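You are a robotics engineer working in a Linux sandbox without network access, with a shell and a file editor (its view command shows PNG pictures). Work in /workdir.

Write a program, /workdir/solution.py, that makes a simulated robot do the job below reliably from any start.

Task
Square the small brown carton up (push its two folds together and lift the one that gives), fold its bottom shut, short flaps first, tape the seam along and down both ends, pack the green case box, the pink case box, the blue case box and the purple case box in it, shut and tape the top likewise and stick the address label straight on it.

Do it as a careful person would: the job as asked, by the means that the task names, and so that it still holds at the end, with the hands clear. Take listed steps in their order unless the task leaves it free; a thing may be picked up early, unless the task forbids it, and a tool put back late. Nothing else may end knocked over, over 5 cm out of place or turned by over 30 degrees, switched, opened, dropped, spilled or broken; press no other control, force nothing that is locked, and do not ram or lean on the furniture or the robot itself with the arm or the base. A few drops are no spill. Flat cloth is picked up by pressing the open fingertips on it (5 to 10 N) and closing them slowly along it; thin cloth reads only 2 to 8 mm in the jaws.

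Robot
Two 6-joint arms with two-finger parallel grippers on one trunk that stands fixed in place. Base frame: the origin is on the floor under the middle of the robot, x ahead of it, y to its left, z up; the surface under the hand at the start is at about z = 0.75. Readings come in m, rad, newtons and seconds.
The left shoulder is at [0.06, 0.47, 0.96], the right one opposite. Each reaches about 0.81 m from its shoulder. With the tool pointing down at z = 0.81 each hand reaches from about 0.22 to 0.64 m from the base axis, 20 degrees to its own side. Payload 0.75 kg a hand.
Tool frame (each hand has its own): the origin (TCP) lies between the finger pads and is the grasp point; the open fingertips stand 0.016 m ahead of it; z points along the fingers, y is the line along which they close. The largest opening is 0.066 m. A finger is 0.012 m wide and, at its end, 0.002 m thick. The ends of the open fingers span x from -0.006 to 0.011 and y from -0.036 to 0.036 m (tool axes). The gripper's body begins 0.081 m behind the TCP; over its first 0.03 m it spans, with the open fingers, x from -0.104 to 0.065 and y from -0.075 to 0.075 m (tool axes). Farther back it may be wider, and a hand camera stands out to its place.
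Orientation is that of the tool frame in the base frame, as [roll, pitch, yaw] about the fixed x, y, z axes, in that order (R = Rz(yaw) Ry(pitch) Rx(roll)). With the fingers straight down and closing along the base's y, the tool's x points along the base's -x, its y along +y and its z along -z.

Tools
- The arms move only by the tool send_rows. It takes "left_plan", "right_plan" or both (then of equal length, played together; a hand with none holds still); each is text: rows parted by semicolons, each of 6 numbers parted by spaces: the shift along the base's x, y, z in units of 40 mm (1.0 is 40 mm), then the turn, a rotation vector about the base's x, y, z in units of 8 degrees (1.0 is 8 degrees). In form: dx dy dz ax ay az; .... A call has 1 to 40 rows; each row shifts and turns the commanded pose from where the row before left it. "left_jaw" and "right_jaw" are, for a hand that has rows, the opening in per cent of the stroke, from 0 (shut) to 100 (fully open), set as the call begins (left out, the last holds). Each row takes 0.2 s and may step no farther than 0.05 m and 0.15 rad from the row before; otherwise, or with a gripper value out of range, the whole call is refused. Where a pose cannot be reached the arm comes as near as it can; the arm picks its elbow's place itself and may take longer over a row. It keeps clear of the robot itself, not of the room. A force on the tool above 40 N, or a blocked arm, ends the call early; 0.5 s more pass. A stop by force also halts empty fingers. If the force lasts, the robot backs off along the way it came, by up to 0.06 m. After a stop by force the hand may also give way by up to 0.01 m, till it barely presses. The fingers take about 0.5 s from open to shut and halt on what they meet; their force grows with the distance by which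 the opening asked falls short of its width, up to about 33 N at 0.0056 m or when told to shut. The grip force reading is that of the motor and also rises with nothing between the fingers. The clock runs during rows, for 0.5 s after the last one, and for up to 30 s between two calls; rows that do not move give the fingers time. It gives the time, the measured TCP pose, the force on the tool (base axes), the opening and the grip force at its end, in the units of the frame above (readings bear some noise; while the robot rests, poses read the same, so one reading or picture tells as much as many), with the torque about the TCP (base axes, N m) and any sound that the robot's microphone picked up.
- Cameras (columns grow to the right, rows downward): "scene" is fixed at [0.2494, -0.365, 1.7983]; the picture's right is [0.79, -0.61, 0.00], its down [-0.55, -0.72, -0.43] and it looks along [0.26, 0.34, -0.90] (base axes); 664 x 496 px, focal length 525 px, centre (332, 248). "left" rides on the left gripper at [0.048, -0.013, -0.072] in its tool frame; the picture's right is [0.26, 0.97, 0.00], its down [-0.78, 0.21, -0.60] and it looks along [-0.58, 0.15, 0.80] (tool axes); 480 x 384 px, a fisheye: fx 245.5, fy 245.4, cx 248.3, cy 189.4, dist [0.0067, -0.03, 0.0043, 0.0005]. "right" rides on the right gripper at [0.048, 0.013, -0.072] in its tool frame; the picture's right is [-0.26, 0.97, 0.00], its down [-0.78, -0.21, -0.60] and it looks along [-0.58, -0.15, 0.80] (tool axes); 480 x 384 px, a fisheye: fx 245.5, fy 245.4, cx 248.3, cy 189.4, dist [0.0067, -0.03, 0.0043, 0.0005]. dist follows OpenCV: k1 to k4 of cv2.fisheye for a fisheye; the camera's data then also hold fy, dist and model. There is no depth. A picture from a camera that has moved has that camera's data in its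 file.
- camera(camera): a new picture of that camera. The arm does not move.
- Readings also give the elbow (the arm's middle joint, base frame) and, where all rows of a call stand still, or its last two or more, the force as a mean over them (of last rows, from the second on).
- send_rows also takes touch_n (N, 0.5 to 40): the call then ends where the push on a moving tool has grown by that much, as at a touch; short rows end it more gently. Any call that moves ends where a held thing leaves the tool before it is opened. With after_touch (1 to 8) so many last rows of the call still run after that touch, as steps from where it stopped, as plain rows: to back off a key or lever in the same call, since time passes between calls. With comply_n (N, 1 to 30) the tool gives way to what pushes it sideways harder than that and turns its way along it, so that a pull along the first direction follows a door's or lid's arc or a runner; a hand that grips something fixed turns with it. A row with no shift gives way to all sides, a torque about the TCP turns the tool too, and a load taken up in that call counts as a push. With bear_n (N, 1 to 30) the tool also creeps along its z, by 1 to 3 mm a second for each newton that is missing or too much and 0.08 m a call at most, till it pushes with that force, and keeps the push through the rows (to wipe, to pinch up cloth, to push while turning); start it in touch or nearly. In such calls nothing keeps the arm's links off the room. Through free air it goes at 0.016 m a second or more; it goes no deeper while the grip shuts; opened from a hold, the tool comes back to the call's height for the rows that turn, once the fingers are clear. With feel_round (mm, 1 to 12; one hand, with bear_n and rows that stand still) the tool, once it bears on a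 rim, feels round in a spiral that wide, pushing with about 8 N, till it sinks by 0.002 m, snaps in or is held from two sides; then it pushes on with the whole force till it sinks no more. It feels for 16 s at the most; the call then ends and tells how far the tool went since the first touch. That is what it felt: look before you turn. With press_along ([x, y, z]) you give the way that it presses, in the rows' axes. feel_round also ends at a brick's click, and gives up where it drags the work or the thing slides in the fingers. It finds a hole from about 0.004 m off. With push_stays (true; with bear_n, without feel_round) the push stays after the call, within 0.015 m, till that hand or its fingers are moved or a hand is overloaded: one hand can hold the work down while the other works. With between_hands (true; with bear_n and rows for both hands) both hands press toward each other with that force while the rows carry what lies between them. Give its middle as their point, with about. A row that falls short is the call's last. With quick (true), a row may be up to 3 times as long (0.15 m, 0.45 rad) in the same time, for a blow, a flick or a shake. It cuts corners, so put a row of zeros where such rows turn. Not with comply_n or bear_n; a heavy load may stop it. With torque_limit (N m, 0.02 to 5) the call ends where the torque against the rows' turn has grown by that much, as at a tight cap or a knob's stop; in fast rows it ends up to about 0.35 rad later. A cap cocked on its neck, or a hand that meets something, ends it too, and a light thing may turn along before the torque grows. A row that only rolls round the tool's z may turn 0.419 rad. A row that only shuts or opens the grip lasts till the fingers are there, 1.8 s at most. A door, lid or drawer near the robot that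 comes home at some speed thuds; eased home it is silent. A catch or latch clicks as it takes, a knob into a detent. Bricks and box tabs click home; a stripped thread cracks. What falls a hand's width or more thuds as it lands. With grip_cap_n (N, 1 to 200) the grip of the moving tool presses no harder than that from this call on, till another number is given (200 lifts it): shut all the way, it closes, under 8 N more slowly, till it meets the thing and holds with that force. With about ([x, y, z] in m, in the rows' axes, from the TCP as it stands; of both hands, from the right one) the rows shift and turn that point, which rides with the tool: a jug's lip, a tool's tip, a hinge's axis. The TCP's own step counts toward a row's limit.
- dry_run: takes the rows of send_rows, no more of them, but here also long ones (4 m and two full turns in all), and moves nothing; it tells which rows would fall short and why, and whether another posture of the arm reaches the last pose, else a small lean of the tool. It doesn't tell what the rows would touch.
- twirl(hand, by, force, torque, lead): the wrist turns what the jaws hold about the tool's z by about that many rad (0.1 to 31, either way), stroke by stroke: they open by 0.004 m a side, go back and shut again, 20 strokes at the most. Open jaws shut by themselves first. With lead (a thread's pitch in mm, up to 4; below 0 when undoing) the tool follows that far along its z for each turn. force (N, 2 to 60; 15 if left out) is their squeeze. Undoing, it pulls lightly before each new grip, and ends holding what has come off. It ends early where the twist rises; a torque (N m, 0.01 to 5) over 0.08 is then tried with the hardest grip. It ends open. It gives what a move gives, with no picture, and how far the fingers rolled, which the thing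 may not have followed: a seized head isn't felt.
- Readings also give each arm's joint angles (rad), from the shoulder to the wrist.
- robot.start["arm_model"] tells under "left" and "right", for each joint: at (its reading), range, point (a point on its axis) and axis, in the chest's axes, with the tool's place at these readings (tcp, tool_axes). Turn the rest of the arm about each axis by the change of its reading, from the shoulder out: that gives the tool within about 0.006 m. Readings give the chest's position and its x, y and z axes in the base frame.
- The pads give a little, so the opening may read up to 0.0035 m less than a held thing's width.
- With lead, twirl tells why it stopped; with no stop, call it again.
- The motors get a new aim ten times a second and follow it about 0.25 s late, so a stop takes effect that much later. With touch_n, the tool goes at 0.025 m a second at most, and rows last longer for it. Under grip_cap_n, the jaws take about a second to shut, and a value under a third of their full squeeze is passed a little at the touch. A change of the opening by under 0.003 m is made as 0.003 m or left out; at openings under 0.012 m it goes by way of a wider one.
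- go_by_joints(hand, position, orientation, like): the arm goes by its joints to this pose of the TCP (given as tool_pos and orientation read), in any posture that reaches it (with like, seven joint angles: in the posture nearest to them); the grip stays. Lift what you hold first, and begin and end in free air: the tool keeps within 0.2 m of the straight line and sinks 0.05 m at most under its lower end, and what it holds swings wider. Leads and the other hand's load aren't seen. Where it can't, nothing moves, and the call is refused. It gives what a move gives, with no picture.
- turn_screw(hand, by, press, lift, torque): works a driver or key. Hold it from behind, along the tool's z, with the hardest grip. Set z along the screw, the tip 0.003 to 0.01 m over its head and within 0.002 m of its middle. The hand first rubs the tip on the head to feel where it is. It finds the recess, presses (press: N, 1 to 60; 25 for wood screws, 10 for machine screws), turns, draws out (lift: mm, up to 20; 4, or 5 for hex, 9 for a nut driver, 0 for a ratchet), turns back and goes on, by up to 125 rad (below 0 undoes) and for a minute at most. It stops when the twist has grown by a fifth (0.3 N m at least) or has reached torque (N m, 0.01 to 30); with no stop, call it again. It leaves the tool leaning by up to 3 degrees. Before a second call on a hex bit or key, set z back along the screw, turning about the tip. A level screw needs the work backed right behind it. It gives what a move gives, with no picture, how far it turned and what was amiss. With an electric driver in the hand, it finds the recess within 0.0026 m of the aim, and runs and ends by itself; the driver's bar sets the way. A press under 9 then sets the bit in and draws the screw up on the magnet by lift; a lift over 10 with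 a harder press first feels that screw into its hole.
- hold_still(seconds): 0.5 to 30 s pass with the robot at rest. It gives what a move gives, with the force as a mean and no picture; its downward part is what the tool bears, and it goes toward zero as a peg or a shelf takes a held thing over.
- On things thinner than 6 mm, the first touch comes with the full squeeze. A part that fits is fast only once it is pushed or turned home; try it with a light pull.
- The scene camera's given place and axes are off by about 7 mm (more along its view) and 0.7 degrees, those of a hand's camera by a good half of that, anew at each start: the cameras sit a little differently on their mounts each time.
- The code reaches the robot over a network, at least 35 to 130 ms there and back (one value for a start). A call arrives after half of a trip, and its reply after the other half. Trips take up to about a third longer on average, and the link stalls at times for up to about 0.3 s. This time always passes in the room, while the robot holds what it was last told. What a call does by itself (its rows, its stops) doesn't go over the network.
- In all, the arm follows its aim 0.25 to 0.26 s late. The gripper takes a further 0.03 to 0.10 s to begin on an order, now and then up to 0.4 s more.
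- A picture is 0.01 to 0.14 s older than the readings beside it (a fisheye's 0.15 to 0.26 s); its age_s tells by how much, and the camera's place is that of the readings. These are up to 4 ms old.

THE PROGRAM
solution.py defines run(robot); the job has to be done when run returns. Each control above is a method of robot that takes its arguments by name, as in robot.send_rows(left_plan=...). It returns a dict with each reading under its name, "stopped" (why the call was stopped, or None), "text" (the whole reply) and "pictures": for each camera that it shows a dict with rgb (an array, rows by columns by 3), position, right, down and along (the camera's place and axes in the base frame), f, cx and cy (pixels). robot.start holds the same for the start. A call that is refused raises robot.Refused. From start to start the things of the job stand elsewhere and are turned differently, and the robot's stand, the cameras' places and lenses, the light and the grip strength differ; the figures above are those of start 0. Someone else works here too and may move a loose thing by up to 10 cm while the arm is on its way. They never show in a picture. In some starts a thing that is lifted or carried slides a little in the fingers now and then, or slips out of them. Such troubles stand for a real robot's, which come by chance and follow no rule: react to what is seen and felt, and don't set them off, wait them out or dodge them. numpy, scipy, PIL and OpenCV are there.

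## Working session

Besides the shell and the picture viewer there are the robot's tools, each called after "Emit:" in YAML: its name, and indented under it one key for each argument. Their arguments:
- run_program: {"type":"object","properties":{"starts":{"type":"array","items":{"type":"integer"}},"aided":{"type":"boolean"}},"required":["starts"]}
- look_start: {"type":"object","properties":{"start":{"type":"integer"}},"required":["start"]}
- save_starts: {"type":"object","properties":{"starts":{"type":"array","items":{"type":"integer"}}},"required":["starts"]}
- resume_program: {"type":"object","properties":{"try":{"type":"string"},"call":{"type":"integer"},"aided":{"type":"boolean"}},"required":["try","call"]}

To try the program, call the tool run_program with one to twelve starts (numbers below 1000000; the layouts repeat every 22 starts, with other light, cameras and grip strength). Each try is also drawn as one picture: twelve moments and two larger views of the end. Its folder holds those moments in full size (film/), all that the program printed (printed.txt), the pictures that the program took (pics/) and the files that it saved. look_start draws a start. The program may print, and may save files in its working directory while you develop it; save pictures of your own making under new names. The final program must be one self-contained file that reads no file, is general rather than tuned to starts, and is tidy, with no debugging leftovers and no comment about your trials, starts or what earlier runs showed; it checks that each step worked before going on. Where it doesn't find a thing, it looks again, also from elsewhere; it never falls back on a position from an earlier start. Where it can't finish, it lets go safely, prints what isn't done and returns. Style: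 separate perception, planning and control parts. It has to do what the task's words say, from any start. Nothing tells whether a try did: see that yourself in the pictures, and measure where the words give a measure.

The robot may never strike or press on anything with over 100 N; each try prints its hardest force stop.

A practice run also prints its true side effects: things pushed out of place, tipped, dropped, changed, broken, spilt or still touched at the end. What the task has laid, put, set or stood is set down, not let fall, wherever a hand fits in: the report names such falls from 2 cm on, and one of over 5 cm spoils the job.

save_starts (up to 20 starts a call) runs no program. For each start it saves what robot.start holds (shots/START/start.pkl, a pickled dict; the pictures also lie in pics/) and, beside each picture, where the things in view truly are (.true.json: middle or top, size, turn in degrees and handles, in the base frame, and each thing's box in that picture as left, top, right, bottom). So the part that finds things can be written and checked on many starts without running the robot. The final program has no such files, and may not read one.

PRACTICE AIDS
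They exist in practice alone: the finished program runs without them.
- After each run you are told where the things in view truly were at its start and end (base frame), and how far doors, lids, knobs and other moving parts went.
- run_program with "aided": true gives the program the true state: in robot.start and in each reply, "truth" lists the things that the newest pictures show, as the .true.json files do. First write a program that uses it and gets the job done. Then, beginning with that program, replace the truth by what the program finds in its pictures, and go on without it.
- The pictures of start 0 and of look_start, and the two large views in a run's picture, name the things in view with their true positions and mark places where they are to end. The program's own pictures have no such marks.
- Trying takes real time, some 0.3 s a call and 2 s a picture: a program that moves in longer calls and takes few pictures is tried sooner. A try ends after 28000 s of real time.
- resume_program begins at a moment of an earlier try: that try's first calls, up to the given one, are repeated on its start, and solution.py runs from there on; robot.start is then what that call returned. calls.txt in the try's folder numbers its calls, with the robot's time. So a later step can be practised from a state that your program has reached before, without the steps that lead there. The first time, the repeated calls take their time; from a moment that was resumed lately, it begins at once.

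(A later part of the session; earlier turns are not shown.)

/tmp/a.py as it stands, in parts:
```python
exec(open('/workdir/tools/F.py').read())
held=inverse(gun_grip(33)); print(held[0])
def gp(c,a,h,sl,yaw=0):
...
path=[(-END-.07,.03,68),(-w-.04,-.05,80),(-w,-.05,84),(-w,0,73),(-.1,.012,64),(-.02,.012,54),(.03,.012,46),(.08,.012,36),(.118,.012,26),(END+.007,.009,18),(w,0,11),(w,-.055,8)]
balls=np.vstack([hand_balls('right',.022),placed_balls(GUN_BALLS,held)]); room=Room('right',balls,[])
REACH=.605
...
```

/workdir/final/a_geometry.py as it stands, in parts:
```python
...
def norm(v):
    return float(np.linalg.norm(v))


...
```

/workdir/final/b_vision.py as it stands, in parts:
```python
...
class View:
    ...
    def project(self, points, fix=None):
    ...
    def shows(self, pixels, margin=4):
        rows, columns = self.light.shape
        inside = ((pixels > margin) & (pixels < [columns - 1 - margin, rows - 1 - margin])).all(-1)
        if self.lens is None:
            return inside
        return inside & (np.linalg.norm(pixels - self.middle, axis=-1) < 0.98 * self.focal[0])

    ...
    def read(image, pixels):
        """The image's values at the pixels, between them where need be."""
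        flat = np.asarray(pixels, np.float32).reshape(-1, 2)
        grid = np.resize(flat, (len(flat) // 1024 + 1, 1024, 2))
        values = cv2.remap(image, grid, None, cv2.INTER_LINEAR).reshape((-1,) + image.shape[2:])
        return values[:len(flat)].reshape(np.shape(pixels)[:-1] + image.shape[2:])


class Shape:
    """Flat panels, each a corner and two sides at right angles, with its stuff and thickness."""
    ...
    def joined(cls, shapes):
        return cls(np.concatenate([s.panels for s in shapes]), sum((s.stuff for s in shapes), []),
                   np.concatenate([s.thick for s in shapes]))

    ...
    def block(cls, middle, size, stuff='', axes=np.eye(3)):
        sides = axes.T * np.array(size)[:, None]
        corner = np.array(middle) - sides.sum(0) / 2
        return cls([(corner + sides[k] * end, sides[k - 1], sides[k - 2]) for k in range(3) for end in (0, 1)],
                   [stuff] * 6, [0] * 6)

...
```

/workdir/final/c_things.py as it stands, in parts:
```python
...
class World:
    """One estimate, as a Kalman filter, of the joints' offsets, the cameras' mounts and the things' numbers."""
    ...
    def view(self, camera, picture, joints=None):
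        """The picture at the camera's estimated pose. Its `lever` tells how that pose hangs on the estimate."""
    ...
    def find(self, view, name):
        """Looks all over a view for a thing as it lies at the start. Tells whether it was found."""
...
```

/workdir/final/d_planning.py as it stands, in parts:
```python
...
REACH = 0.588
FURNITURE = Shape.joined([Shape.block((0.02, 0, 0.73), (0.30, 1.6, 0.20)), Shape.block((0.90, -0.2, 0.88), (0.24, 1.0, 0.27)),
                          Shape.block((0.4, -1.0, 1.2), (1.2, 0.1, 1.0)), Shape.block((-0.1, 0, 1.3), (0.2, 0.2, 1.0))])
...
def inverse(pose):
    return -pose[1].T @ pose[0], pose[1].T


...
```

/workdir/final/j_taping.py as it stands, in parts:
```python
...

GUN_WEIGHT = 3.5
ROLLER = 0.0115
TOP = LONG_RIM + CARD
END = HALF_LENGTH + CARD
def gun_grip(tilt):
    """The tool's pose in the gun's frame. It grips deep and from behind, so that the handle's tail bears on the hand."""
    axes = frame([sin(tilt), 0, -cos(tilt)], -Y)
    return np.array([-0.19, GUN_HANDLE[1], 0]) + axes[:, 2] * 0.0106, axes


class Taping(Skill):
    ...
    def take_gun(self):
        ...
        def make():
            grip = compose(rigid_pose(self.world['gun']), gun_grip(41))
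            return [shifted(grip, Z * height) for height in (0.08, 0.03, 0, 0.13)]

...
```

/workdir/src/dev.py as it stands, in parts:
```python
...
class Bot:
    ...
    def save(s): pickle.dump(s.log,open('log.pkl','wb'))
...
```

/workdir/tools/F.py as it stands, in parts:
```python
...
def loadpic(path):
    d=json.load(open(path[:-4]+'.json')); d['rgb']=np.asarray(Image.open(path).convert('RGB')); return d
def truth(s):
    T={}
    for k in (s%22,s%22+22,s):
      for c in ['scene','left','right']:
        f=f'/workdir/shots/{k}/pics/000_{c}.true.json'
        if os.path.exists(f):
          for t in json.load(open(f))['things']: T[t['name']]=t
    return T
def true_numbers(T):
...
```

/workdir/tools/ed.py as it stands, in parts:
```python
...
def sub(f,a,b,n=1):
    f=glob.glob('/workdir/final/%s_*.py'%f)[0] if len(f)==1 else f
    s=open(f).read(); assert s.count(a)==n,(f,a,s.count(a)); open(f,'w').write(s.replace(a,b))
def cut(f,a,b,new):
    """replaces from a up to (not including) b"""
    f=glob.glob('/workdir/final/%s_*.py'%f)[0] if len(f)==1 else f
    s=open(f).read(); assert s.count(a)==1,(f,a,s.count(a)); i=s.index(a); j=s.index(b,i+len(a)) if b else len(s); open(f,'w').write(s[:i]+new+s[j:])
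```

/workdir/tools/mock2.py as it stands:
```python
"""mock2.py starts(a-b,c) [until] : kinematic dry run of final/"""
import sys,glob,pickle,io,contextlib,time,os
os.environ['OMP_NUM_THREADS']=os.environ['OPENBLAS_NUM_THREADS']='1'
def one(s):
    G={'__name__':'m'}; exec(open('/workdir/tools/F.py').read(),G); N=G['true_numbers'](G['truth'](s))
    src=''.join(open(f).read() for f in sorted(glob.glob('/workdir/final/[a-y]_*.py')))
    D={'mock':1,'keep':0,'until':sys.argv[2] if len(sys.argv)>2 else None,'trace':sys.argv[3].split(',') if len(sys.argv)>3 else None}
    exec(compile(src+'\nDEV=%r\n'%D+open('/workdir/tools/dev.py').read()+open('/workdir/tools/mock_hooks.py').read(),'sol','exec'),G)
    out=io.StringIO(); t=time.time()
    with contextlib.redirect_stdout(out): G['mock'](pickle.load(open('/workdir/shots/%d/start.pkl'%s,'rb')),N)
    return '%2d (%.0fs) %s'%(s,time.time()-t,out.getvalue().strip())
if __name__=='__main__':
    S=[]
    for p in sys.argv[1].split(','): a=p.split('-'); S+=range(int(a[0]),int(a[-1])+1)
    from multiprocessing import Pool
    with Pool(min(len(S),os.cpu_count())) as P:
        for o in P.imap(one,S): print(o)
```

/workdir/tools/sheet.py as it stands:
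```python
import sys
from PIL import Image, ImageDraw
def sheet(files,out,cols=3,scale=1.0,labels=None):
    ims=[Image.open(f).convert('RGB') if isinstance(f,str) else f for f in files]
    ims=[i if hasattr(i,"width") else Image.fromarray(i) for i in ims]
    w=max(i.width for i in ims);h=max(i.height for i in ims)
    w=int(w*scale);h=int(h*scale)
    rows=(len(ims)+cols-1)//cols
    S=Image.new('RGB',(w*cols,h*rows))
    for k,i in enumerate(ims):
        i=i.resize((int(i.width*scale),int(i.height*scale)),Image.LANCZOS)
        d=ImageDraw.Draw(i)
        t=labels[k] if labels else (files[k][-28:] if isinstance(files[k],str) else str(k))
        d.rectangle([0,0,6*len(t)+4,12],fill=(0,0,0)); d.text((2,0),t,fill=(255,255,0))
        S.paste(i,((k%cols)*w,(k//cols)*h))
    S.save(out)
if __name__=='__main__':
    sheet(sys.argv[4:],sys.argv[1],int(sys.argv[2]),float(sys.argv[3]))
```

```bash
cd /workdir; cat final/b_vision.py; cat tools/F.py tools/ed.py
```

```text
# ======================================================================================
# Perception: pictures, and edge models fitted to them
# ======================================================================================

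# Hues as (log red/green, log blue/green) under white light.
HUES = {'card': (0.20, -0.275), 'tape': (0.40, -0.80), 'red': (0.95, -0.06), 'green': (-0.65, -0.39),
        'pink': (0.37, 0.21), 'blue': (-0.36, 0.64), 'purple': (0.40, 0.73)}


def ramp(x, low, high):
    return np.clip((x - low) / (high - low), 0, 1)


class View:
    """A picture with its lens and the camera's pose; `fix` (a turn and a shift) corrects that pose."""

    def __init__(self, picture, pose, white=None):
        self.rgb = np.asarray(picture['rgb'])
        self.given, self.fix = pose, np.zeros(6)
        self.focal = np.array([picture['f'], picture.get('fy', picture['f'])])
        self.middle = np.array([picture['cx'], picture['cy']]) - 0.5
        self.lens = np.array(picture['dist'], float) if picture.get('model') == 'fisheye' else None
        self.colour = cv2.GaussianBlur(self.rgb.astype(np.float32), (0, 0), 0.7) + 4
        self.white, bright = self._white(white)
        self.hue = np.log(self.colour[..., ::2] / self.colour[..., 1:2]) - self.white
        self.light = self.colour.mean(2) / bright
        self.maps = {}

    def _white(self, white):
        """The hue of white (found among the lightest pixels unless it is given), and its brightness."""
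        c = self.colour[::4, ::4].reshape(-1, 3)
        c = c[c.max(1) < 257]
        hue, dimmest = np.log(c[:, ::2] / c[:, 1:2]), c.min(1)
        if white is None:
            white = np.median(hue[dimmest >= np.percentile(dimmest, 94)], 0)
        grey = (np.linalg.norm(hue - white, axis=1) < 0.1) & (dimmest > 0.5 * np.percentile(dimmest, 97))
        return white, np.percentile(c[grey].mean(1), 75) if grey.sum() > 50 else 190.0

    def like(self, stuff):
        """For each pixel, from 0 to 1, how much it looks like that stuff."""
        if stuff not in self.maps:
            grey = 1 - ramp(np.linalg.norm(self.hue, axis=2), 0.16, 0.28)
            if stuff == 'dark':
                m = np.maximum(grey * (1 - ramp(self.light, 0.38, 0.50)), 1 - ramp(self.light, 0.10, 0.16))
            elif stuff == 'slate':
                m = grey * (1 - ramp(self.light, 0.55, 0.72))
            elif stuff == 'white':
                m = grey * ramp(self.light, 0.60, 0.85)
            else:
                size = norm(HUES[stuff])
                a, b = unit(HUES[stuff])
                along = self.hue[..., 0] * a + self.hue[..., 1] * b
                across = np.abs(self.hue[..., 0] * b - self.hue[..., 1] * a) / np.maximum(along, 0.1)
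                least = 0.62 if stuff == 'tape' else 0.45
                m = (ramp(along / size, least, least + 0.25) * (1 - ramp(across, 0.26, 0.42))
                     * ramp(self.light, 0.10, 0.18))
            self.maps[stuff] = m.astype(np.float32)
        return self.maps[stuff]

    def pose(self, fix=None):
        fix = self.fix if fix is None else fix
        return self.given[0] + fix[3:], turn(fix[:3]) @ self.given[1]

    def _bend(self, angle):
        k, a2 = self.lens, angle * angle
        return 1 + a2 * (k[0] + a2 * (k[1] + a2 * (k[2] + a2 * k[3])))

    def project(self, points, fix=None):
        place, axes = self.pose(fix)
        P = (np.asarray(points, float) - place) @ axes
        if self.lens is None:
            return P[..., :2] / np.maximum(P[..., 2:], 1e-6) * self.focal + self.middle
        r = np.maximum(np.hypot(P[..., 0], P[..., 1]), 1e-9)
        angle = np.minimum(np.arctan2(r, P[..., 2]), 1.7)
        return P[..., :2] * (angle * self._bend(angle) / r)[..., None] * self.focal + self.middle

    def rays(self, pixels, fix=None):
        m = (np.asarray(pixels, float) - self.middle) / self.focal
        r = np.maximum(np.hypot(m[..., 0], m[..., 1]), 1e-9)
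        angle = np.arctan(r) if self.lens is None else r
        if self.lens is not None:
            for _ in range(8):
                angle = np.minimum(r / self._bend(angle), 1.7)
        d = np.concatenate([m * (np.sin(angle) / r)[..., None], np.cos(angle)[..., None]], -1)
        return d @ self.pose(fix)[1].T

    def on_level(self, pixels, height):
        place, d = self.pose()[0], self.rays(pixels)
        return place + d * ((height - place[2]) / np.minimum(d[..., 2], -1e-3))[..., None]

    def shows(self, pixels, margin=4):
        rows, columns = self.light.shape
        inside = ((pixels > margin) & (pixels < [columns - 1 - margin, rows - 1 - margin])).all(-1)
        if self.lens is None:
            return inside
        return inside & (np.linalg.norm(pixels - self.middle, axis=-1) < 0.98 * self.focal[0])

    @staticmethod
    def read(image, pixels):
        """The image's values at the pixels, between them where need be."""
        flat = np.asarray(pixels, np.float32).reshape(-1, 2)
        grid = np.resize(flat, (len(flat) // 1024 + 1, 1024, 2))
        values = cv2.remap(image, grid, None, cv2.INTER_LINEAR).reshape((-1,) + image.shape[2:])
        return values[:len(flat)].reshape(np.shape(pixels)[:-1] + image.shape[2:])


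class Shape:
    """Flat panels, each a corner and two sides at right angles, with its stuff and thickness."""

    def __init__(self, panels, stuff, thick):
        self.panels, self.stuff, self.thick = np.asarray(panels, float), list(stuff), np.asarray(thick, float)
        normals = np.cross(self.panels[:, 1], self.panels[:, 2])
        self.normals = normals / np.linalg.norm(normals, axis=1, keepdims=True)

    @classmethod
    def joined(cls, shapes):
        return cls(np.concatenate([s.panels for s in shapes]), sum((s.stuff for s in shapes), []),
                   np.concatenate([s.thick for s in shapes]))

    @classmethod
    def block(cls, middle, size, stuff='', axes=np.eye(3)):
        sides = axes.T * np.array(size)[:, None]
        corner = np.array(middle) - sides.sum(0) / 2
        return cls([(corner + sides[k] * end, sides[k - 1], sides[k - 2]) for k in range(3) for end in (0, 1)],
                   [stuff] * 6, [0] * 6)

    @classmethod
    def drum(cls, middle, radius, height, stuff, sides=14):
        """A cylinder about z, as a prism whose ends are each a fan of strips."""
        panels, half, radius = [], math.pi / sides * radius, radius * 0.993
        for k in range(sides):
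            out, round_ = rz(360 * k / sides)[:, :2].T
            corner = np.array(middle) + out * radius - round_ * half - Z * height / 2
            panels.append((corner, 2 * half * round_, height * Z))
            if k < sides / 2:
                panels += [(corner + end * height * Z, 2 * half * round_, -2 * radius * out) for end in (0, 1)]
        return cls(panels, [stuff] * len(panels), [0] * len(panels))

    def placed(self, place, axes):
        panels = self.panels @ axes.T
        panels[:, 0] += place
        return Shape(panels, self.stuff, self.thick)

    def points(self, panel, where):
        p = self.panels[panel]
        return p[:, 0] + p[:, 1] * where[:, :1] + p[:, 2] * where[:, 1:]

    def cast(self, origin, rays):
        """For each ray the distance to the first panel that it meets, and which that is (-1: none)."""
        corner = self.panels[:, 0] - origin
        slope = rays @ self.normals.T
        far = (corner * self.normals).sum(1) / np.where(np.abs(slope) < 1e-9, 1e-9, slope)
        hit = far > 0
        for side in (self.panels[:, 1], self.panels[:, 2]):
            share = (far * (rays @ side.T) - (corner * side).sum(1)) / (side * side).sum(1)
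            hit &= (share >= 0) & (share <= 1)
        far = np.where(hit, far, np.inf)
        return far.min(1), np.where(hit.any(1), far.argmin(1), -1)

    def distance(self, points):
        """How far each point is from the nearest panel."""
        corner, square = self.panels[:, 0], 0.0
        for side in (self.panels[:, 1], self.panels[:, 2]):
            length = np.linalg.norm(side, axis=1)
            along = (points @ side.T - (corner * side).sum(1)) / length
            square = square + (along - np.clip(along, 0, length)) ** 2
        square = square + (points @ self.normals.T - (corner * self.normals).sum(1)) ** 2
        return (np.sqrt(square) - self.thick / 2).min(-1)

    def rims(self, spacing):
        """Points along the panels' edges: panel, place on it, and the edge's direction there."""
        lengths = np.linalg.norm(self.panels[:, 1:], axis=2).ravel()
        counts = np.maximum(1, np.round(lengths / spacing)).astype(int)
        side = np.repeat(np.arange(len(counts)), counts)
        share = (np.arange(len(side)) - np.repeat(np.cumsum(counts) - counts, counts) + 0.5) / counts[side]
        side, share, end = np.tile(side, 2), np.tile(share, 2), np.repeat([0.0, 1.0], len(side))
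        where = np.where(side[:, None] % 2, np.column_stack([end, share]), np.column_stack([share, end]))
        return side // 2, where, self.panels[side // 2, 1 + side % 2] / lengths[side, None]


class Edges:
    """The edges of a shape that a view should show, with the stuff on either side of them."""

    def __init__(self, view, shape, fix, spacing=0.008):
        place = view.pose(fix)[0]
        panel, where, along = shape.rims(spacing)
        points = shape.points(panel, where)
        far = np.linalg.norm(points - place, axis=1)
        keep = np.flatnonzero(view.shows(view.project(points, fix)))
        keep = keep[shape.cast(place, (points[keep] - place) / far[keep, None])[0] > far[keep] - 0.002]
        keep = keep[np.unique(np.round(points[keep] * 2000), axis=0, return_index=True)[1]]
        panel, where, points = panel[keep], where[keep], points[keep]
        pixels = view.project(points, fix)
        tangent = view.project(points + 0.001 * along[keep], fix) - pixels
        across = tangent[:, ::-1] * [1, -1] / np.maximum(np.linalg.norm(tangent, axis=1, keepdims=True), 1e-9)
        rays = [view.rays(pixels + s * across, fix) for s in (-0.7, 0.7)]
        (far_a, a), (far_b, b) = [shape.cast(place, r) for r in rays]
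        stuff = np.array(shape.stuff + [''])
        bent = np.abs((shape.normals[a] * shape.normals[b]).sum(1)) < 0.85
        apart = np.abs(np.minimum(far_a, 9) - np.minimum(far_b, 9)) > 0.015
        differ = stuff[a] != stuff[b]
        keep = differ | ((a != b) & (bent | apart))
        outward = (rays[1] - rays[0]) * ((b < 0) * 1.0 - (a < 0))[:, None]
        lift = np.sign((outward * shape.normals[panel]).sum(1)) * shape.thick[panel] / 2
        self.view, self.panel, self.where, self.across = view, panel[keep], where[keep], across[keep]
        self.lift, self.sides, self.outline = lift[keep], (stuff[a][keep], stuff[b][keep]), differ[keep]

    def points(self, shape, first=0, chosen=slice(None)):
        """The edge points on that shape, whose panels are counted from `first` on."""
        panel = self.panel[chosen] - first
        return shape.points(panel, self.where[chosen]) + shape.normals[panel] * self.lift[chosen, None]

    def search(self, pixels, reach):
        """Across each edge: how far off the picture's edge is, how clear it is, and whether an arm hides it."""
        view, steps = self.view, np.arange(-reach - 3, reach + 4)
        spots = pixels[:, None] + steps[None, :, None] * self.across[:, None]
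        colour = np.log(view.read(view.colour, spots) + 10)
        change = np.linalg.norm(colour[:, 4:-2] - colour[:, 2:-4], axis=2)
        before, after = slice(1, -5), slice(5, -1)
        agrees = np.zeros(change.shape)
        for stuff in (set(self.sides[0]) | set(self.sides[1])) - {''}:
            like = view.read(view.like(stuff), spots)
            a, b = (self.sides[0] == stuff)[:, None], (self.sides[1] == stuff)[:, None]
            step = (like[:, before] - like[:, after]) * (a * 1.0 - b)
            agrees = np.maximum(agrees, np.where(a & b, like[:, before] * like[:, after], step))
        dark = view.read(view.like('dark'), spots)
        a, b = [~np.isin(side, ('dark', 'slate'))[:, None] for side in self.sides]
        hidden = np.maximum(dark[:, before] * a, dark[:, after] * b)
        score = agrees * (1 - hidden) * change / (change + 0.15) * np.exp(-0.4 * (steps[3:-3] / reach) ** 2)
        row, best = np.arange(len(score)), score.argmax(1)
        for _ in range(3):
            best = np.clip(best, 1, score.shape[1] - 2)
            left, peak, right = [change[row, best + k] for k in (-1, 0, 1)]
            off = best - reach + np.clip(0.5 * (right - left) / np.maximum(2 * peak - left - right, 1e-6), -0.6, 0.6)
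            best = best + np.argmax([left, peak, right], 0) - 1
        return off, ramp(score.max(1), 0.12, 0.35), hidden[:, reach] > 0.5


class Fit:
    """The numbers of some models and a view's fix, fitted to the edges in that view.

    `models` maps names to (build, numbers, indices of the free numbers). The unknowns are the fix and then each
    model's free numbers; `mean` and `covariance` tell what is known of them before, and `state` starts there."""

    def __init__(self, view, models, mean, covariance, reaches, start=None):
        self.view, self.models, self.mean, self.prior = view, models, mean, np.linalg.inv(covariance)
        self.state, self.nudge = (mean if start is None else start).copy(), 0.02 * np.sqrt(np.diag(covariance))
        ends = 6 + np.cumsum([len(free) for _, _, free in models.values()])
        self.slots = {name: np.arange(end - len(models[name][2]), end) for name, end in zip(models, ends)}
        self.covariance, self.agreed, self.shown = covariance, dict.fromkeys(models, 0), dict.fromkeys(models, 0)
        for reach in reaches:
            self._improve(reach)

    def numbers(self, name, state=None):
        _, numbers, free = self.models[name]
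        numbers = np.array(numbers, float)
        numbers[free] = (self.state if state is None else state)[self.slots[name]]
        return numbers

    def match(self, name):
        """The share of the thing's outline, as far as no arm hides it, that lies on an edge in the picture."""
        return self.agreed[name] / max(1, self.shown[name])

    def _improve(self, reach):
        view, fix = self.view, self.state[:6]
        shapes = {name: build(self.numbers(name)) for name, (build, _, _) in self.models.items()}
        whole = Shape.joined(list(shapes.values()))
        edges = Edges(view, whole, fix)
        if not len(edges.panel):
            return
        points = edges.points(whole)
        pixels = view.project(points, fix)
        off, clear, hidden = edges.search(pixels, reach)
        slope, nudges, own, first = np.zeros((len(off), len(self.state))), np.diag(self.nudge), {}, 0
        for j in range(6):
            slope[:, j] = ((view.project(points, fix + nudges[j, :6]) - pixels) * edges.across).sum(1)
        for name, shape in shapes.items():
            mine = own[name] = (edges.panel >= first) & (edges.panel < first + len(shape.panels))
            for j in self.slots[name] if mine.any() else ():
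                moved = edges.points(self.models[name][0](self.numbers(name, self.state + nudges[j])), first, mine)
                slope[mine, j] = ((view.project(moved, fix) - pixels[mine]) * edges.across[mine]).sum(1)
            first += len(shape.panels)
        slope /= self.nudge
        step, left = np.zeros(len(self.state)), off
        for width in np.array([0.6, 0.4, 0.28, 0.2, 0.2]) * max(reach, 4):
            weight = clear * np.where(edges.outline, 1, 0.35) / (1 + (left / width) ** 2) ** 2 / max(1.5, width) ** 2
            self.covariance = np.linalg.inv(slope.T @ (slope * weight[:, None]) + self.prior)
            step = self.covariance @ (slope.T @ (weight * off) + self.prior @ (self.mean - self.state))
            left = off - slope @ step
        self.state += step
        good = (np.abs(left) < 1.6) & (clear > 0.3)
        for name, mine in own.items():
            self.agreed[name] = int((good & mine & edges.outline).sum())
            self.shown[name] = int(((good | ~hidden) & mine & edges.outline).sum())


def patches(view, stuff, height, radius, count, core=None):
    """The places on a level over the work table where that stuff makes a patch, maybe round a core of another."""
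    cell = 0.005
    grid = np.stack(np.broadcast_arrays(*np.ix_(np.arange(0.1, 0.9, cell), np.arange(-0.9, 0.7, cell)), height), -1)
    pixels = view.project(grid)
    usable = view.shows(pixels) & (grid[..., 0] > 0.25)

    def spread(what, share):
        return cv2.GaussianBlur(view.read(view.like(what), pixels) * usable, (0, 0), share * radius / cell)

    score = spread(stuff, 0.55) - spread(stuff, 1.3)
    score *= (spread(core, 0.2) if core else 1) * (np.abs(grid[..., 0] - 0.53) < 0.25)
    found = []
    while len(found) < count and score.max() > 0.02:
        found.append(grid.reshape(-1, 3)[score.argmax()])
        score[np.linalg.norm(grid - found[-1], axis=2) < radius] = 0
    return found


def slide_to_fit(view, shape, middle, shift, swing, step=0.008):
    """The level shift and the turn about `middle` that lay the shape's outline best on the picture."""
    edges, stuff = Edges(view, shape, view.fix, 0.014), shape.stuff[0]
    way = ((edges.sides[0] == stuff) & (edges.sides[1] == '')) * 1.0 - ((edges.sides[1] == stuff) & (edges.sides[0] == ''))
    if np.count_nonzero(way) < 6:
        return np.zeros(3)
    points = edges.points(shape)[way != 0]
    blur = 0.6 * step * view.focal[0] / norm(middle - view.pose()[0])
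    image = cv2.GaussianBlur(view.like(stuff), (0, 0), blur)
    pixels, far = view.project(points), np.linalg.norm(points - view.pose()[0], axis=1, keepdims=True)
    out = (view.rays(pixels + 1.2 * blur * (edges.across * way[:, None])[way != 0]) - view.rays(pixels)) * far
    line = np.arange(-round(shift / step), round(shift / step) + 1) * step
    shifts = np.array([(a, b, 0) for a in line for b in line if math.hypot(a, b) <= shift + step / 2])
    turns = round(math.radians(swing) * np.linalg.norm((points - middle)[:, :2], axis=1).max() / step / 1.4)
    best, result = -1.0, np.zeros(3)
    for angle in np.arange(-turns, turns + 1) * swing / max(turns, 1):
        inner, outer = [view.read(image, view.project(middle + (points - middle + s * out) @ rz(angle).T + shifts[:, None]))
                        for s in (-1, 1)]
        score = (inner - outer).mean(1) - 0.15 * np.linalg.norm(shifts, axis=1)
        if score.max() > best:
            best, result = score.max(), np.array([*shifts[score.argmax()][:2], angle])
    return result


import sys,json,pickle,glob,os,time
sys.path.insert(0,'/workdir/tools')
for f in sorted(glob.glob('/workdir/final/[a-y]_*.py')): exec(compile(open(f).read(),f,'exec'))
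from PIL import Image
from sheet import sheet
np.set_printoptions(precision=4,suppress=True,linewidth=170)
def loadpic(path):
    d=json.load(open(path[:-4]+'.json')); d['rgb']=np.asarray(Image.open(path).convert('RGB')); return d
def truth(s):
    T={}
    for k in (s%22,s%22+22,s):
      for c in ['scene','left','right']:
        f=f'/workdir/shots/{k}/pics/000_{c}.true.json'
        if os.path.exists(f):
          for t in json.load(open(f))['things']: T[t['name']]=t
    return T
def true_numbers(T):
    o={}; t=T['small brown carton inside']; c=np.array(t['top'])+rz(t['yaw']+90)@[0.045,-0.085,0]; o['carton']=np.array([c[0],c[1],0,t['yaw']+90,-90,-88]+[0]*8)
    for c in COLOURS:
        t=T.get(c+' case box')
        if t: o[c]=np.array([*t['centre'],t['yaw'],0,0])
    t=T.get('address label')
    if t: o['feeder']=np.array([*(np.array(t['centre'])+rz(t['yaw']+90)@[.026,0,0])[:2],TABLE,t['yaw']+90,0,0])
    t=T.get('red tape gun')
    if t: o['gun']=np.array([*(np.array(t['centre'])+rz(t['yaw'])@[.1415,-.0505,0]),t['yaw'],0,0])
    return o
def overlay(view,shape,fix=None,scale=2,img=None,sp=0.006):
    fix=view.fix if fix is None else fix
    if img is None: img=cv2.resize(view.rgb,None,fx=scale,fy=scale,interpolation=cv2.INTER_CUBIC)
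    e=Edges(view,shape,fix,sp); uv=(view.project(e.points(shape),fix)+0.5)*scale-0.5
    for p,o in zip(uv,e.outline): cv2.circle(img,tuple(np.round(p*8).astype(int)),9,(255,0,0) if o else (0,255,255),-1,cv2.LINE_AA,3)
    return img
def whole(w): return Shape.joined([w.shape(n) for n in w.things])
def errs(w,N):
    return ' '.join('%s(%s)'%(n[:3],'-' if n not in w else '?' if n not in N else '%.0f %.0f %.1f'%(*(w[n]-N[n])[:2]*1e3,wrap(w[n][3]-N[n][3],180 if n in COLOURS else 360))) for n in BUILD)
import glob
def sub(f,a,b,n=1):
    f=glob.glob('/workdir/final/%s_*.py'%f)[0] if len(f)==1 else f
    s=open(f).read(); assert s.count(a)==n,(f,a,s.count(a)); open(f,'w').write(s.replace(a,b))
def cut(f,a,b,new):
    """replaces from a up to (not including) b"""
    f=glob.glob('/workdir/final/%s_*.py'%f)[0] if len(f)==1 else f
    s=open(f).read(); assert s.count(a)==1,(f,a,s.count(a)); i=s.index(a); j=s.index(b,i+len(a)) if b else len(s); open(f,'w').write(s[:i]+new+s[j:])
```

```bash
cd /workdir; cat > /tmp/e.py <<'E'
from ed import *
sub('j',"inverse(gun_grip(33))","inverse(gun_grip(SETTLED_TILT))")
sub('j',"gun_grip(41))","gun_grip(PICKING_TILT))")
sub('j',"GUN_WEIGHT = 3.5\n","GUN_WEIGHT = 3.5\nPICKING_TILT, SETTLED_TILT = 41, 57\n")
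E
PYTHONPATH=tools python3 /tmp/e.py; sed -i 's/gun_grip(33)/gun_grip(57)/g' /tmp/a.py; python3 /tmp/a.py
```

```text
[0.1035 0.034  0.1487]
0.435 -0.16 55 A 0.551 top 0.498 B 0.507 str 0.0 cl -32 q5 55..95 || A 0.504 top 0.474 B 0.509 str 0.0 cl -31 q5 41..93
0.435 -0.16 65 A 0.570 top 0.500 B 0.434 str 0.2 cl -36 q5 50..89 || A 0.529 top 0.452 B 0.436 str 0.0 cl -36 q5 36..88
0.435 -0.2 55 A 0.540 top 0.480 B 0.468 str 0.0 cl -32 q5 53..94 || A 0.492 top 0.435 B 0.470 str 0.0 cl -31 q5 38..92
0.435 -0.2 65 A 0.559 top 0.483 B 0.397 str 0.1 cl -36 q5 48..89 || A 0.518 top 0.434 B 0.398 str 0.0 cl -36 q5 33..87
0.435 -0.24 55 A 0.531 top 0.465 B 0.429 str 0.0 cl -30 q5 51..94 || A 0.483 top 0.413 B 0.431 str 0.0 cl -30 q5 36..91
0.435 -0.16 75 A 0.590 top 0.506 B 0.363 str 0.7 cl -26 q5 44..85 || A 0.557 top 0.459 B 0.359 str 0.1 cl -26 q5 30..84
0.45 -0.2 70 A 0.580 top 0.496 B 0.359 str 0.4 cl -10 q5 44..86 || A 0.546 top 0.448 B 0.356 str 0.0 cl -15 q5 30..85
0.435 -0.2 45 A 0.522 top 0.522 B 0.537 str 0.0 cl -10 q5 57..101 || A 0.472 top 0.501 B 0.540 str 0.2 cl -15 q5 42..99
0.41 -0.2 80 A 0.571 top 0.478 B 0.300 str 0.3 cl -16 q5 41..87 || A 0.536 top 0.427 B 0.295 str 0.0 cl -16 q5 26..85
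0.435 -0.12 65 A 0.583 top 0.520 B 0.472 str 0.5 cl -36 q5 53..89 || A 0.542 top 0.474 B 0.474 str 0.0 cl -36 q5 39..88
[array([ 0.48, -0.25,  1.22]), array([ 0.45, -0.24,  1.2 ]), array([ 0.17, -0.11,  1.14]), array([-0.02, -0.02,  1.01]), array([-0.04, -0.01,  0.89])]
```

```bash
cd /workdir; ls runs | tail -8; ls runs/054*/ runs/054*/film; tail -20 runs/054*/printed.txt | cut -c1-220
```

```text
053_start1
054_start1
055_start1
055_start12
055_start7
056_start1
057_start1
058_start1
runs/054_start1/:
calls.txt
film
film.png
log.pkl
pics
printed.txt
solution.py

runs/054_start1/film:
00_251s.png
01_254s.png
02_256s.png
03_258s.png
04_260s.png
05_262s.png
06_265s.png
07_267s.png
08_270s.png
09_273s.png
10_276s.png
11_286s.png
#6 (146, 26, 25, (0, 0)) -> [139   6   8] al 24 nod 1 e [  0   2 -17] F -12 -6 [] [0.37, -0.177, 0.886]
#8 (146, 16, 25, (0, 0)) -> [141   3   2] al 24 nod 2 e [  1   1 -11] F 1 -1 [] [0.371, -0.176, 0.886]
#10 (136, 16, 25, (0, 0)) -> [135   3 -13] al 24 nod 2 e [  6   0 -28] F 12 -3 [] [0.372, -0.175, 0.886]
#12 (124, 16, 25, (0, 0)) -> [133   6 -24] al 26 nod 4 e [ 14   2 -34] F 17 -4 [] [0.375, -0.175, 0.886]
#14 (114, 16, 25, (0, 0)) -> [129   5 -28] al 28 nod 6 e [ 14   3 -33] F 18 -5 [] [0.38, -0.178, 0.886]
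#16 (114, 6, 25, (0, 0)) -> [128   3 -34] al 29 nod 6 e [ 13   3 -28] F 16 -4 [] [0.38, -0.178, 0.886]
#18 (114, -6, 25, (0, 0)) -> [129   6 -42] al 29 nod 7 e [ 12   4 -22] F 13 -3 [] [0.38, -0.178, 0.886]
#20 (114, -18, 25, (0, 0)) -> [128   4 -49] al 30 nod 7 e [ 11   5 -16] F 11 -0 [] [0.38, -0.178, 0.886]
#22 (114, -30, 25, (0, 0)) -> [129   4 -58] al 31 nod 7 e [ 10   6 -11] F 8 1 [] [0.381, -0.178, 0.886]
#24 (114, -42, 25, (0, 0)) -> [129   4 -70] al 31 nod 7 e [ 10   6 -10] F 6 -1 [] [0.381, -0.178, 0.886]
#26 (114, -10, 22, (0, 0)) -> [128   5 -48] al 29 nod 8 e [  8   6 -18] F -4 -5 [] [0.381, -0.178, 0.886]
#28 (114, 15, 20, (0, 0)) -> [128   4 -25] al 27 nod 8 e [  8   6 -19] F -5 -5 [] [0.381, -0.178, 0.886]
#30 (114, -10, 15, (0, 0)) -> [126   2 -43] al 21 nod 7 e [  8   5 -12] F 8 -1 [] [0.383, -0.18, 0.886]
#32 (114, -40, 10, (0, 0)) -> [124   3 -73] al 16 nod 8 e [ 10   6 -13] F -0 -0 ['rip'] [0.385, -0.182, 0.886]
#34 (150, -30, 25, (0, 0)) -> [150  11 -78] al 27 nod 8 e [  2   4 -39] F -1 -10 [] [0.385, -0.182, 0.886]
#36 (180, -30, 25, (0, 0)) -> [181   5 -60] al 29 nod 8 e [ -1   3 -16] F -14 -5 [] [0.385, -0.182, 0.886]
#38 (205, -30, 25, (0, 0)) -> [210   1 -63] al 30 nod 8 e [  0   0 -18] F -17 -5 [] [0.385, -0.182, 0.886]
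#40 (225, -30, 25, (0, 0)) -> [230  -1 -62] al 29 nod 8 e [  2   0 -17] F -15 -4 ['snap'] [0.385, -0.182, 0.886]
  STOP stopped in row 4 (right hand): the force on the tool passed its limit at 40 N (the readings are from after the stop); the commanded pose is now the measured one
   K [ 423 -124  886] psi 55 t [-0.  0. -1.] th [91.1] bb90 bt7 fb90 lb90 lt-1 rb90
```

View /workdir/runs/054_start1/film/08_270s.png

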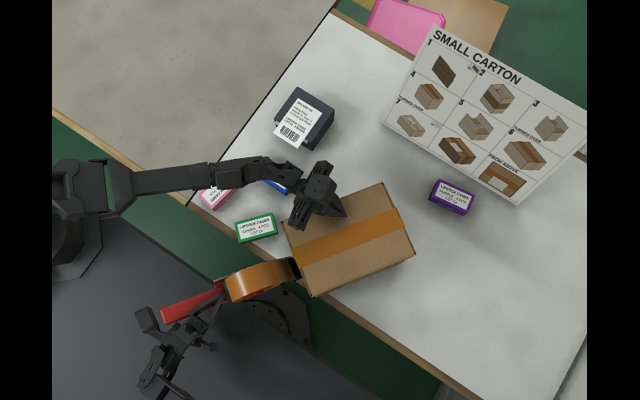

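```bash
cd /workdir; cat exp/e36.py | head -60
```

```text
def run(robot):
    b=Bot(robot); resume(b,'049_start1',12)
    c=np.array([0.4157,-0.1153,0.886]); s=rz(D(53))@Y; n=np.cross(Z,s)
    P=lambda a,nn,z: c+s*a/1e3+n*nn/1e3+Z*(0.053+z/1e3)
    G=gunaxes(s,38); Gt=b.cmd['right'][1].T@G; ot=np.array([.096,.04,.152])
    def gp(a,z,al,d=(0,0)): G=gunaxes(s,al); return holding(P(a-d[1],-5,z)-G[:,1]*d[0]/1e3,G,ot,Gt)
    def go(a,z,al,d=(0,0),**k):
        n0=len(b.log); b.move(tag='_',right=gp(a,z,al,d),v=0.01,**k); h=[l[1].get('heard') for l in b.log[n0:] if l[1].get('heard')]; gap=b.last['right_finger_gap']; e=b.pose('right')[0]-gp(a,z,al,d)[0]; F=np.array(b.last['right_contact_force'])
        g=gun_truth(b,gunaxes(s,al),show=False); T=b.truth
        print('#%d'%n0,(a,z,al,d),'->',g and np.round([(g[0]-P(0,0,0))@e*1e3 for e in (s,n,Z)]).astype(int),g and 'al %.0f nod %.0f'%(math.degrees(math.asin(-g[1][2,0])),math.degrees(math.asin(g[3][1,0]))),'e',np.round([e@u*1e3 for u in (s,n,Z)]).astype(int),'F %.0f %.0f'%(F@s,F[2]),h,T['small brown carton']['centre'])
        return g
    b.move(tag='press',left=(None,None),n=8,bear_n=18,press_along=[0,0,-1],push_stays=True)
    for x in ((126,14,32,(15,0)),(134,24,28,(5,0)),(146,26,25),(146,16,25),(136,16,25),(124,16,25),(114,16,25),(114,6,25),(114,-6,25),(114,-18,25),(114,-30,25),(114,-42,25),(114,-10,22),(114,15,20),(114,-10,15),(114,-40,10)): go(*x)
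    for a in (150,180,205,225): go(a,-30,25)
    b.cmd['left']=b.pose('left'); shift(b,'_',[0,0,70],n=4,left_jaw=100); b.move(tag='_',left=(np.array([0.45,0.15,1.02]),None))
    b.move(tag='_',right=[gp(170,50,30),gp(60,70,35),gp(-60,70,50)])
    travel(b,left=at(P(190,0,-10),frame(-s-Z*0.6,x=Z))); b.cam('left'); box_truth(b)
    b.save()
```

```bash
cd /workdir; cat > /tmp/b.py <<'E'
exec(open('/workdir/tools/F.py').read())
ims=[]
for s in range(22):
    p=loadpic(f'shots/{s}/pics/000_scene.png'); v=World().view('scene',p)
    uv=v.project(np.array([[-0.1,0,0.8]]))[0]
    if v.shows(uv[None],30)[0]:
        img=np.ascontiguousarray(v.rgb.copy())
        for x in (0.1,0,-.1,-.2):
            for z,c in ((.8,(255,0,0)),(.96,(0,255,0))):
                cv2.circle(img,tuple(v.project(np.array([[x,0,z]]))[0].astype(int)),3,c,-1)
        ims.append(img); print(s,end=' ')
Image.fromarray(np.hstack(ims[:2])).save('view/a.png')
E
python3 /tmp/b.py
```

```text
0 3 5 6 8 11 
```

View /workdir/view/a.png

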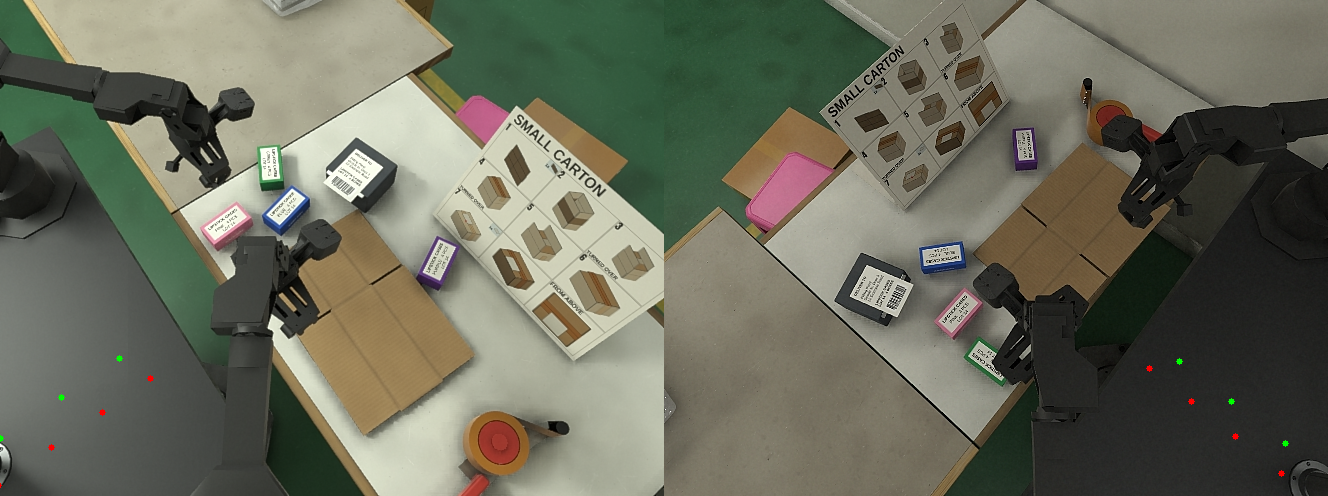

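```bash
cd /workdir; cat > /tmp/e.py <<'E'
from ed import *
cut('d',"FURNITURE = ","GUN_BALLS","""FURNITURE = Shape.joined([Shape.block((-0.13, 0, 0.73), (0.60, 1.6, 0.20)), Shape.block((-0.35, 0, 1.3), (0.2, 0.2, 1.0)),
                          Shape.block((0.90, -0.2, 0.88), (0.24, 1.0, 0.27)), Shape.block((0.4, -1.0, 1.2), (1.2, 0.1, 1.0))])
""")
E
PYTHONPATH=tools python3 /tmp/e.py; python3 /tmp/a.py; python3 tools/mock2.py 1
```

```text
[0.1035 0.034  0.1487]
0.435 -0.16 55 A 0.551 top 0.498 B 0.507 str 0.0 cl 47 q5 55..95 || A 0.504 top 0.474 B 0.509 str 0.0 cl -15 q5 41..93
0.435 -0.16 65 A 0.570 top 0.500 B 0.434 str 0.2 cl 47 q5 50..89 || A 0.529 top 0.452 B 0.436 str 0.0 cl -15 q5 36..88
0.435 -0.2 55 A 0.540 top 0.480 B 0.468 str 0.0 cl 47 q5 53..94 || A 0.492 top 0.435 B 0.470 str 0.0 cl -15 q5 38..92
0.435 -0.2 65 A 0.559 top 0.483 B 0.397 str 0.1 cl 47 q5 48..89 || A 0.518 top 0.434 B 0.398 str 0.0 cl -15 q5 33..87
0.435 -0.24 55 A 0.531 top 0.465 B 0.429 str 0.0 cl 47 q5 51..94 || A 0.483 top 0.413 B 0.431 str 0.0 cl -15 q5 36..91
0.435 -0.16 75 A 0.590 top 0.506 B 0.363 str 0.7 cl 47 q5 44..85 || A 0.557 top 0.459 B 0.359 str 0.1 cl -15 q5 30..84
0.45 -0.2 70 A 0.580 top 0.496 B 0.359 str 0.4 cl 47 q5 44..86 || A 0.546 top 0.448 B 0.356 str 0.0 cl -15 q5 30..85
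0.435 -0.2 45 A 0.522 top 0.522 B 0.537 str 0.0 cl 47 q5 57..101 || A 0.472 top 0.501 B 0.540 str 0.2 cl -15 q5 42..99
0.41 -0.2 80 A 0.571 top 0.478 B 0.300 str 0.3 cl 47 q5 41..87 || A 0.536 top 0.427 B 0.295 str 0.0 cl -15 q5 26..85
0.435 -0.12 65 A 0.583 top 0.520 B 0.472 str 0.5 cl 47 q5 53..89 || A 0.542 top 0.474 B 0.474 str 0.0 cl -15 q5 39..88
[array([ 0.48, -0.25,  1.22]), array([ 0.45, -0.24,  1.2 ]), array([ 0.17, -0.11,  1.14]), array([-0.02, -0.02,  1.01]), array([-0.04, -0.01,  0.89])]
 1 (5s) FAILED b tape #158 Trouble('the right arm cannot follow its way') point:1053 < move:1124 < tape:1997 < do:2070
t421 n158 _slide:1710 l q5 0.1; park:1228 l q5 0.0; take_gun:1930 r q5 0.0
```

```bash
cd /workdir; cat > /tmp/b.py <<'E'
exec(open('/workdir/tools/F.py').read())
V=[World().view('scene',loadpic(f'shots/{s}/pics/000_scene.png')) for s in range(40)]
print(np.round([v.given[0][0] for v in V],2))
ys=np.arange(-.3,.3,.01); res=[]
for z in np.arange(.70,.9,.01):
  for x in np.arange(.12,.24,.002):
    sc=0
    for v in V:
        a,b=[v.read(v.colour,v.project(np.column_stack([ys*0+x+d,ys,ys*0+z]))) for d in (-.008,.008)]
        sc+=np.median(np.minimum(np.linalg.norm(np.log(a)-np.log(b),axis=1),.5))
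    res.append((sc,x,z))
res.sort(reverse=True); print(np.round(res[:6],3))
for s in range(22):
    N=true_numbers(truth(s)); print(s,np.round(N['gun'][[0,1]],2) if 'gun' in N else '?',np.round(N['feeder'][[0,1,3]],2) if 'feeder' in N else '?',end=' | ')
E
python3 /tmp/b.py
```

```text
[ 0.25  0.32  0.22  0.3   0.07  0.3   0.31  0.3   0.26  0.25 -0.22  0.32  0.27  0.29  0.27  0.1   0.12  0.29  0.18  0.28 -0.12  0.26  0.    0.14 -0.02  0.35 -0.03  0.12
  0.32  0.25  0.24  0.14 -0.31  0.31  0.13  0.27  0.23  0.17  0.16  0.21]
[[  nan 0.12  0.7  ]
 [  nan 0.122 0.7  ]
 [  nan 0.124 0.7  ]
 [  nan 0.126 0.7  ]
 [  nan 0.128 0.7  ]
 [  nan 0.13  0.7  ]]
0 ? [ 0.68  0.11 14.  ] | 1 [ 0.64 -0.54] [0.65 0.16 0.  ] | 2 ? [ 0.67  0.17 30.  ] | 3 ? [ 0.68  0.25 17.  ] | 4 [ 0.59 -0.69] [ 0.64  0.05 12.  ] | 5 ? [0.65 0.23 6.  ] | 6 ? [0.65 0.21 0.  ] | 7 [ 0.64 -0.44] [  0.66   0.24 -23.  ] | 8 ? [ 0.63  0.22 21.  ] | 9 [ 0.59 -0.49] [ 0.67  0.2  31.  ] | 10 [ 0.64 -0.49] [ 0.63  0.2  19.  ] | 11 ? [  0.63   0.12 -24.  ] | 12 [ 0.59 -0.49] [  0.68   0.16 -14.  ] | 13 ? [  0.68   0.09 -15.  ] | 14 ? [  0.7    0.13 -20.  ] | 15 ? [ 0.67  0.14 32.  ] | 16 ? [0.65 0.11 0.  ] | 17 [ 0.64 -0.54] [  0.62   0.19 -28.  ] | 18 ? [ 0.68  0.14 27.  ] | 19 ? [0.6  0.01 0.  ] | 20 ? [ 0.59  0.09 28.  ] | 21 ? [  0.65   0.21 -10.  ] | /tmp/b.py:10: RuntimeWarning: divide by zero encountered in log
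  sc+=np.median(np.minimum(np.linalg.norm(np.log(a)-np.log(b),axis=1),.5))
/tmp/b.py:10: RuntimeWarning: invalid value encountered in subtract
  sc+=np.median(np.minimum(np.linalg.norm(np.log(a)-np.log(b),axis=1),.5))
```

```bash
cd /workdir; cat > /tmp/b.py <<'E'
exec(open('/workdir/tools/F.py').read())
V=[World().view('scene',loadpic(f'shots/{s}/pics/000_scene.png')) for s in range(40)]
ys=np.arange(-.3,.3,.01); res=[]
for z in np.arange(.70,.9,.01):
  r=[]
  for x in np.arange(.12,.24,.002):
    sc=0
    for v in V:
        a,b=[v.read(v.colour,v.project(np.column_stack([ys*0+x+d,ys,ys*0+z])))+4 for d in (-.008,.008)]
        sc+=np.median(np.minimum(np.linalg.norm(np.log(a)-np.log(b),axis=1),.5))
    r.append((sc,x,z))
  print(np.round(max(r),3),end=' ')
print()
for s in range(22):
    w=World(); v=w.view('scene',loadpic(f'shots/{s}/pics/000_scene.png'))
    print(s,np.round(w['gun'][:2],2) if w.find(v,'gun') else '?',end=' ')
E
python3 /tmp/b.py
```

```text
[9.527 0.174 0.7  ] [9.722 0.174 0.71 ] [10.103  0.176  0.72 ] [10.376  0.176  0.73 ] [10.6    0.176  0.74 ] [10.994  0.178  0.75 ] [11.609  0.18   0.76 ] [12.082  0.18   0.77 ] [12.411  0.18   0.78 ] [12.915  0.182  0.79 ] [13.186  0.182  0.8  ] [13.027  0.184  0.81 ] [13.044  0.184  0.82 ] [12.499  0.186  0.83 ] [12.197  0.18   0.84 ] [12.399  0.178  0.85 ] [12.15   0.178  0.86 ] [11.465  0.18   0.87 ] [11.307  0.182  0.88 ] [11.154  0.182  0.89 ] [10.506  0.194  0.9  ] 
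0 [ 0.65 -0.53] 1 [ 0.65 -0.54] 2 [ 0.59 -0.5 ] 3 [ 0.61 -0.54] 4 [ 0.39 -0.72] 5 [ 0.59 -0.5 ] 6 [ 0.64 -0.49] 7 [ 0.65 -0.43] 8 [ 0.6  -0.47] 9 [ 0.6  -0.49] 10 [ 0.63 -0.48] 11 [ 0.64 -0.54] 12 [ 0.62 -0.47] 13 [ 0.66 -0.52] 14 [ 0.63 -0.56] 15 [ 0.58 -0.46] 16 [ 0.62 -0.6 ] 17 [ 0.64 -0.53] 18 [ 0.58 -0.49] 19 [ 0.59 -0.68] 20 [ 0.55 -0.6 ] 21 [ 0.59 -0.49] 
```

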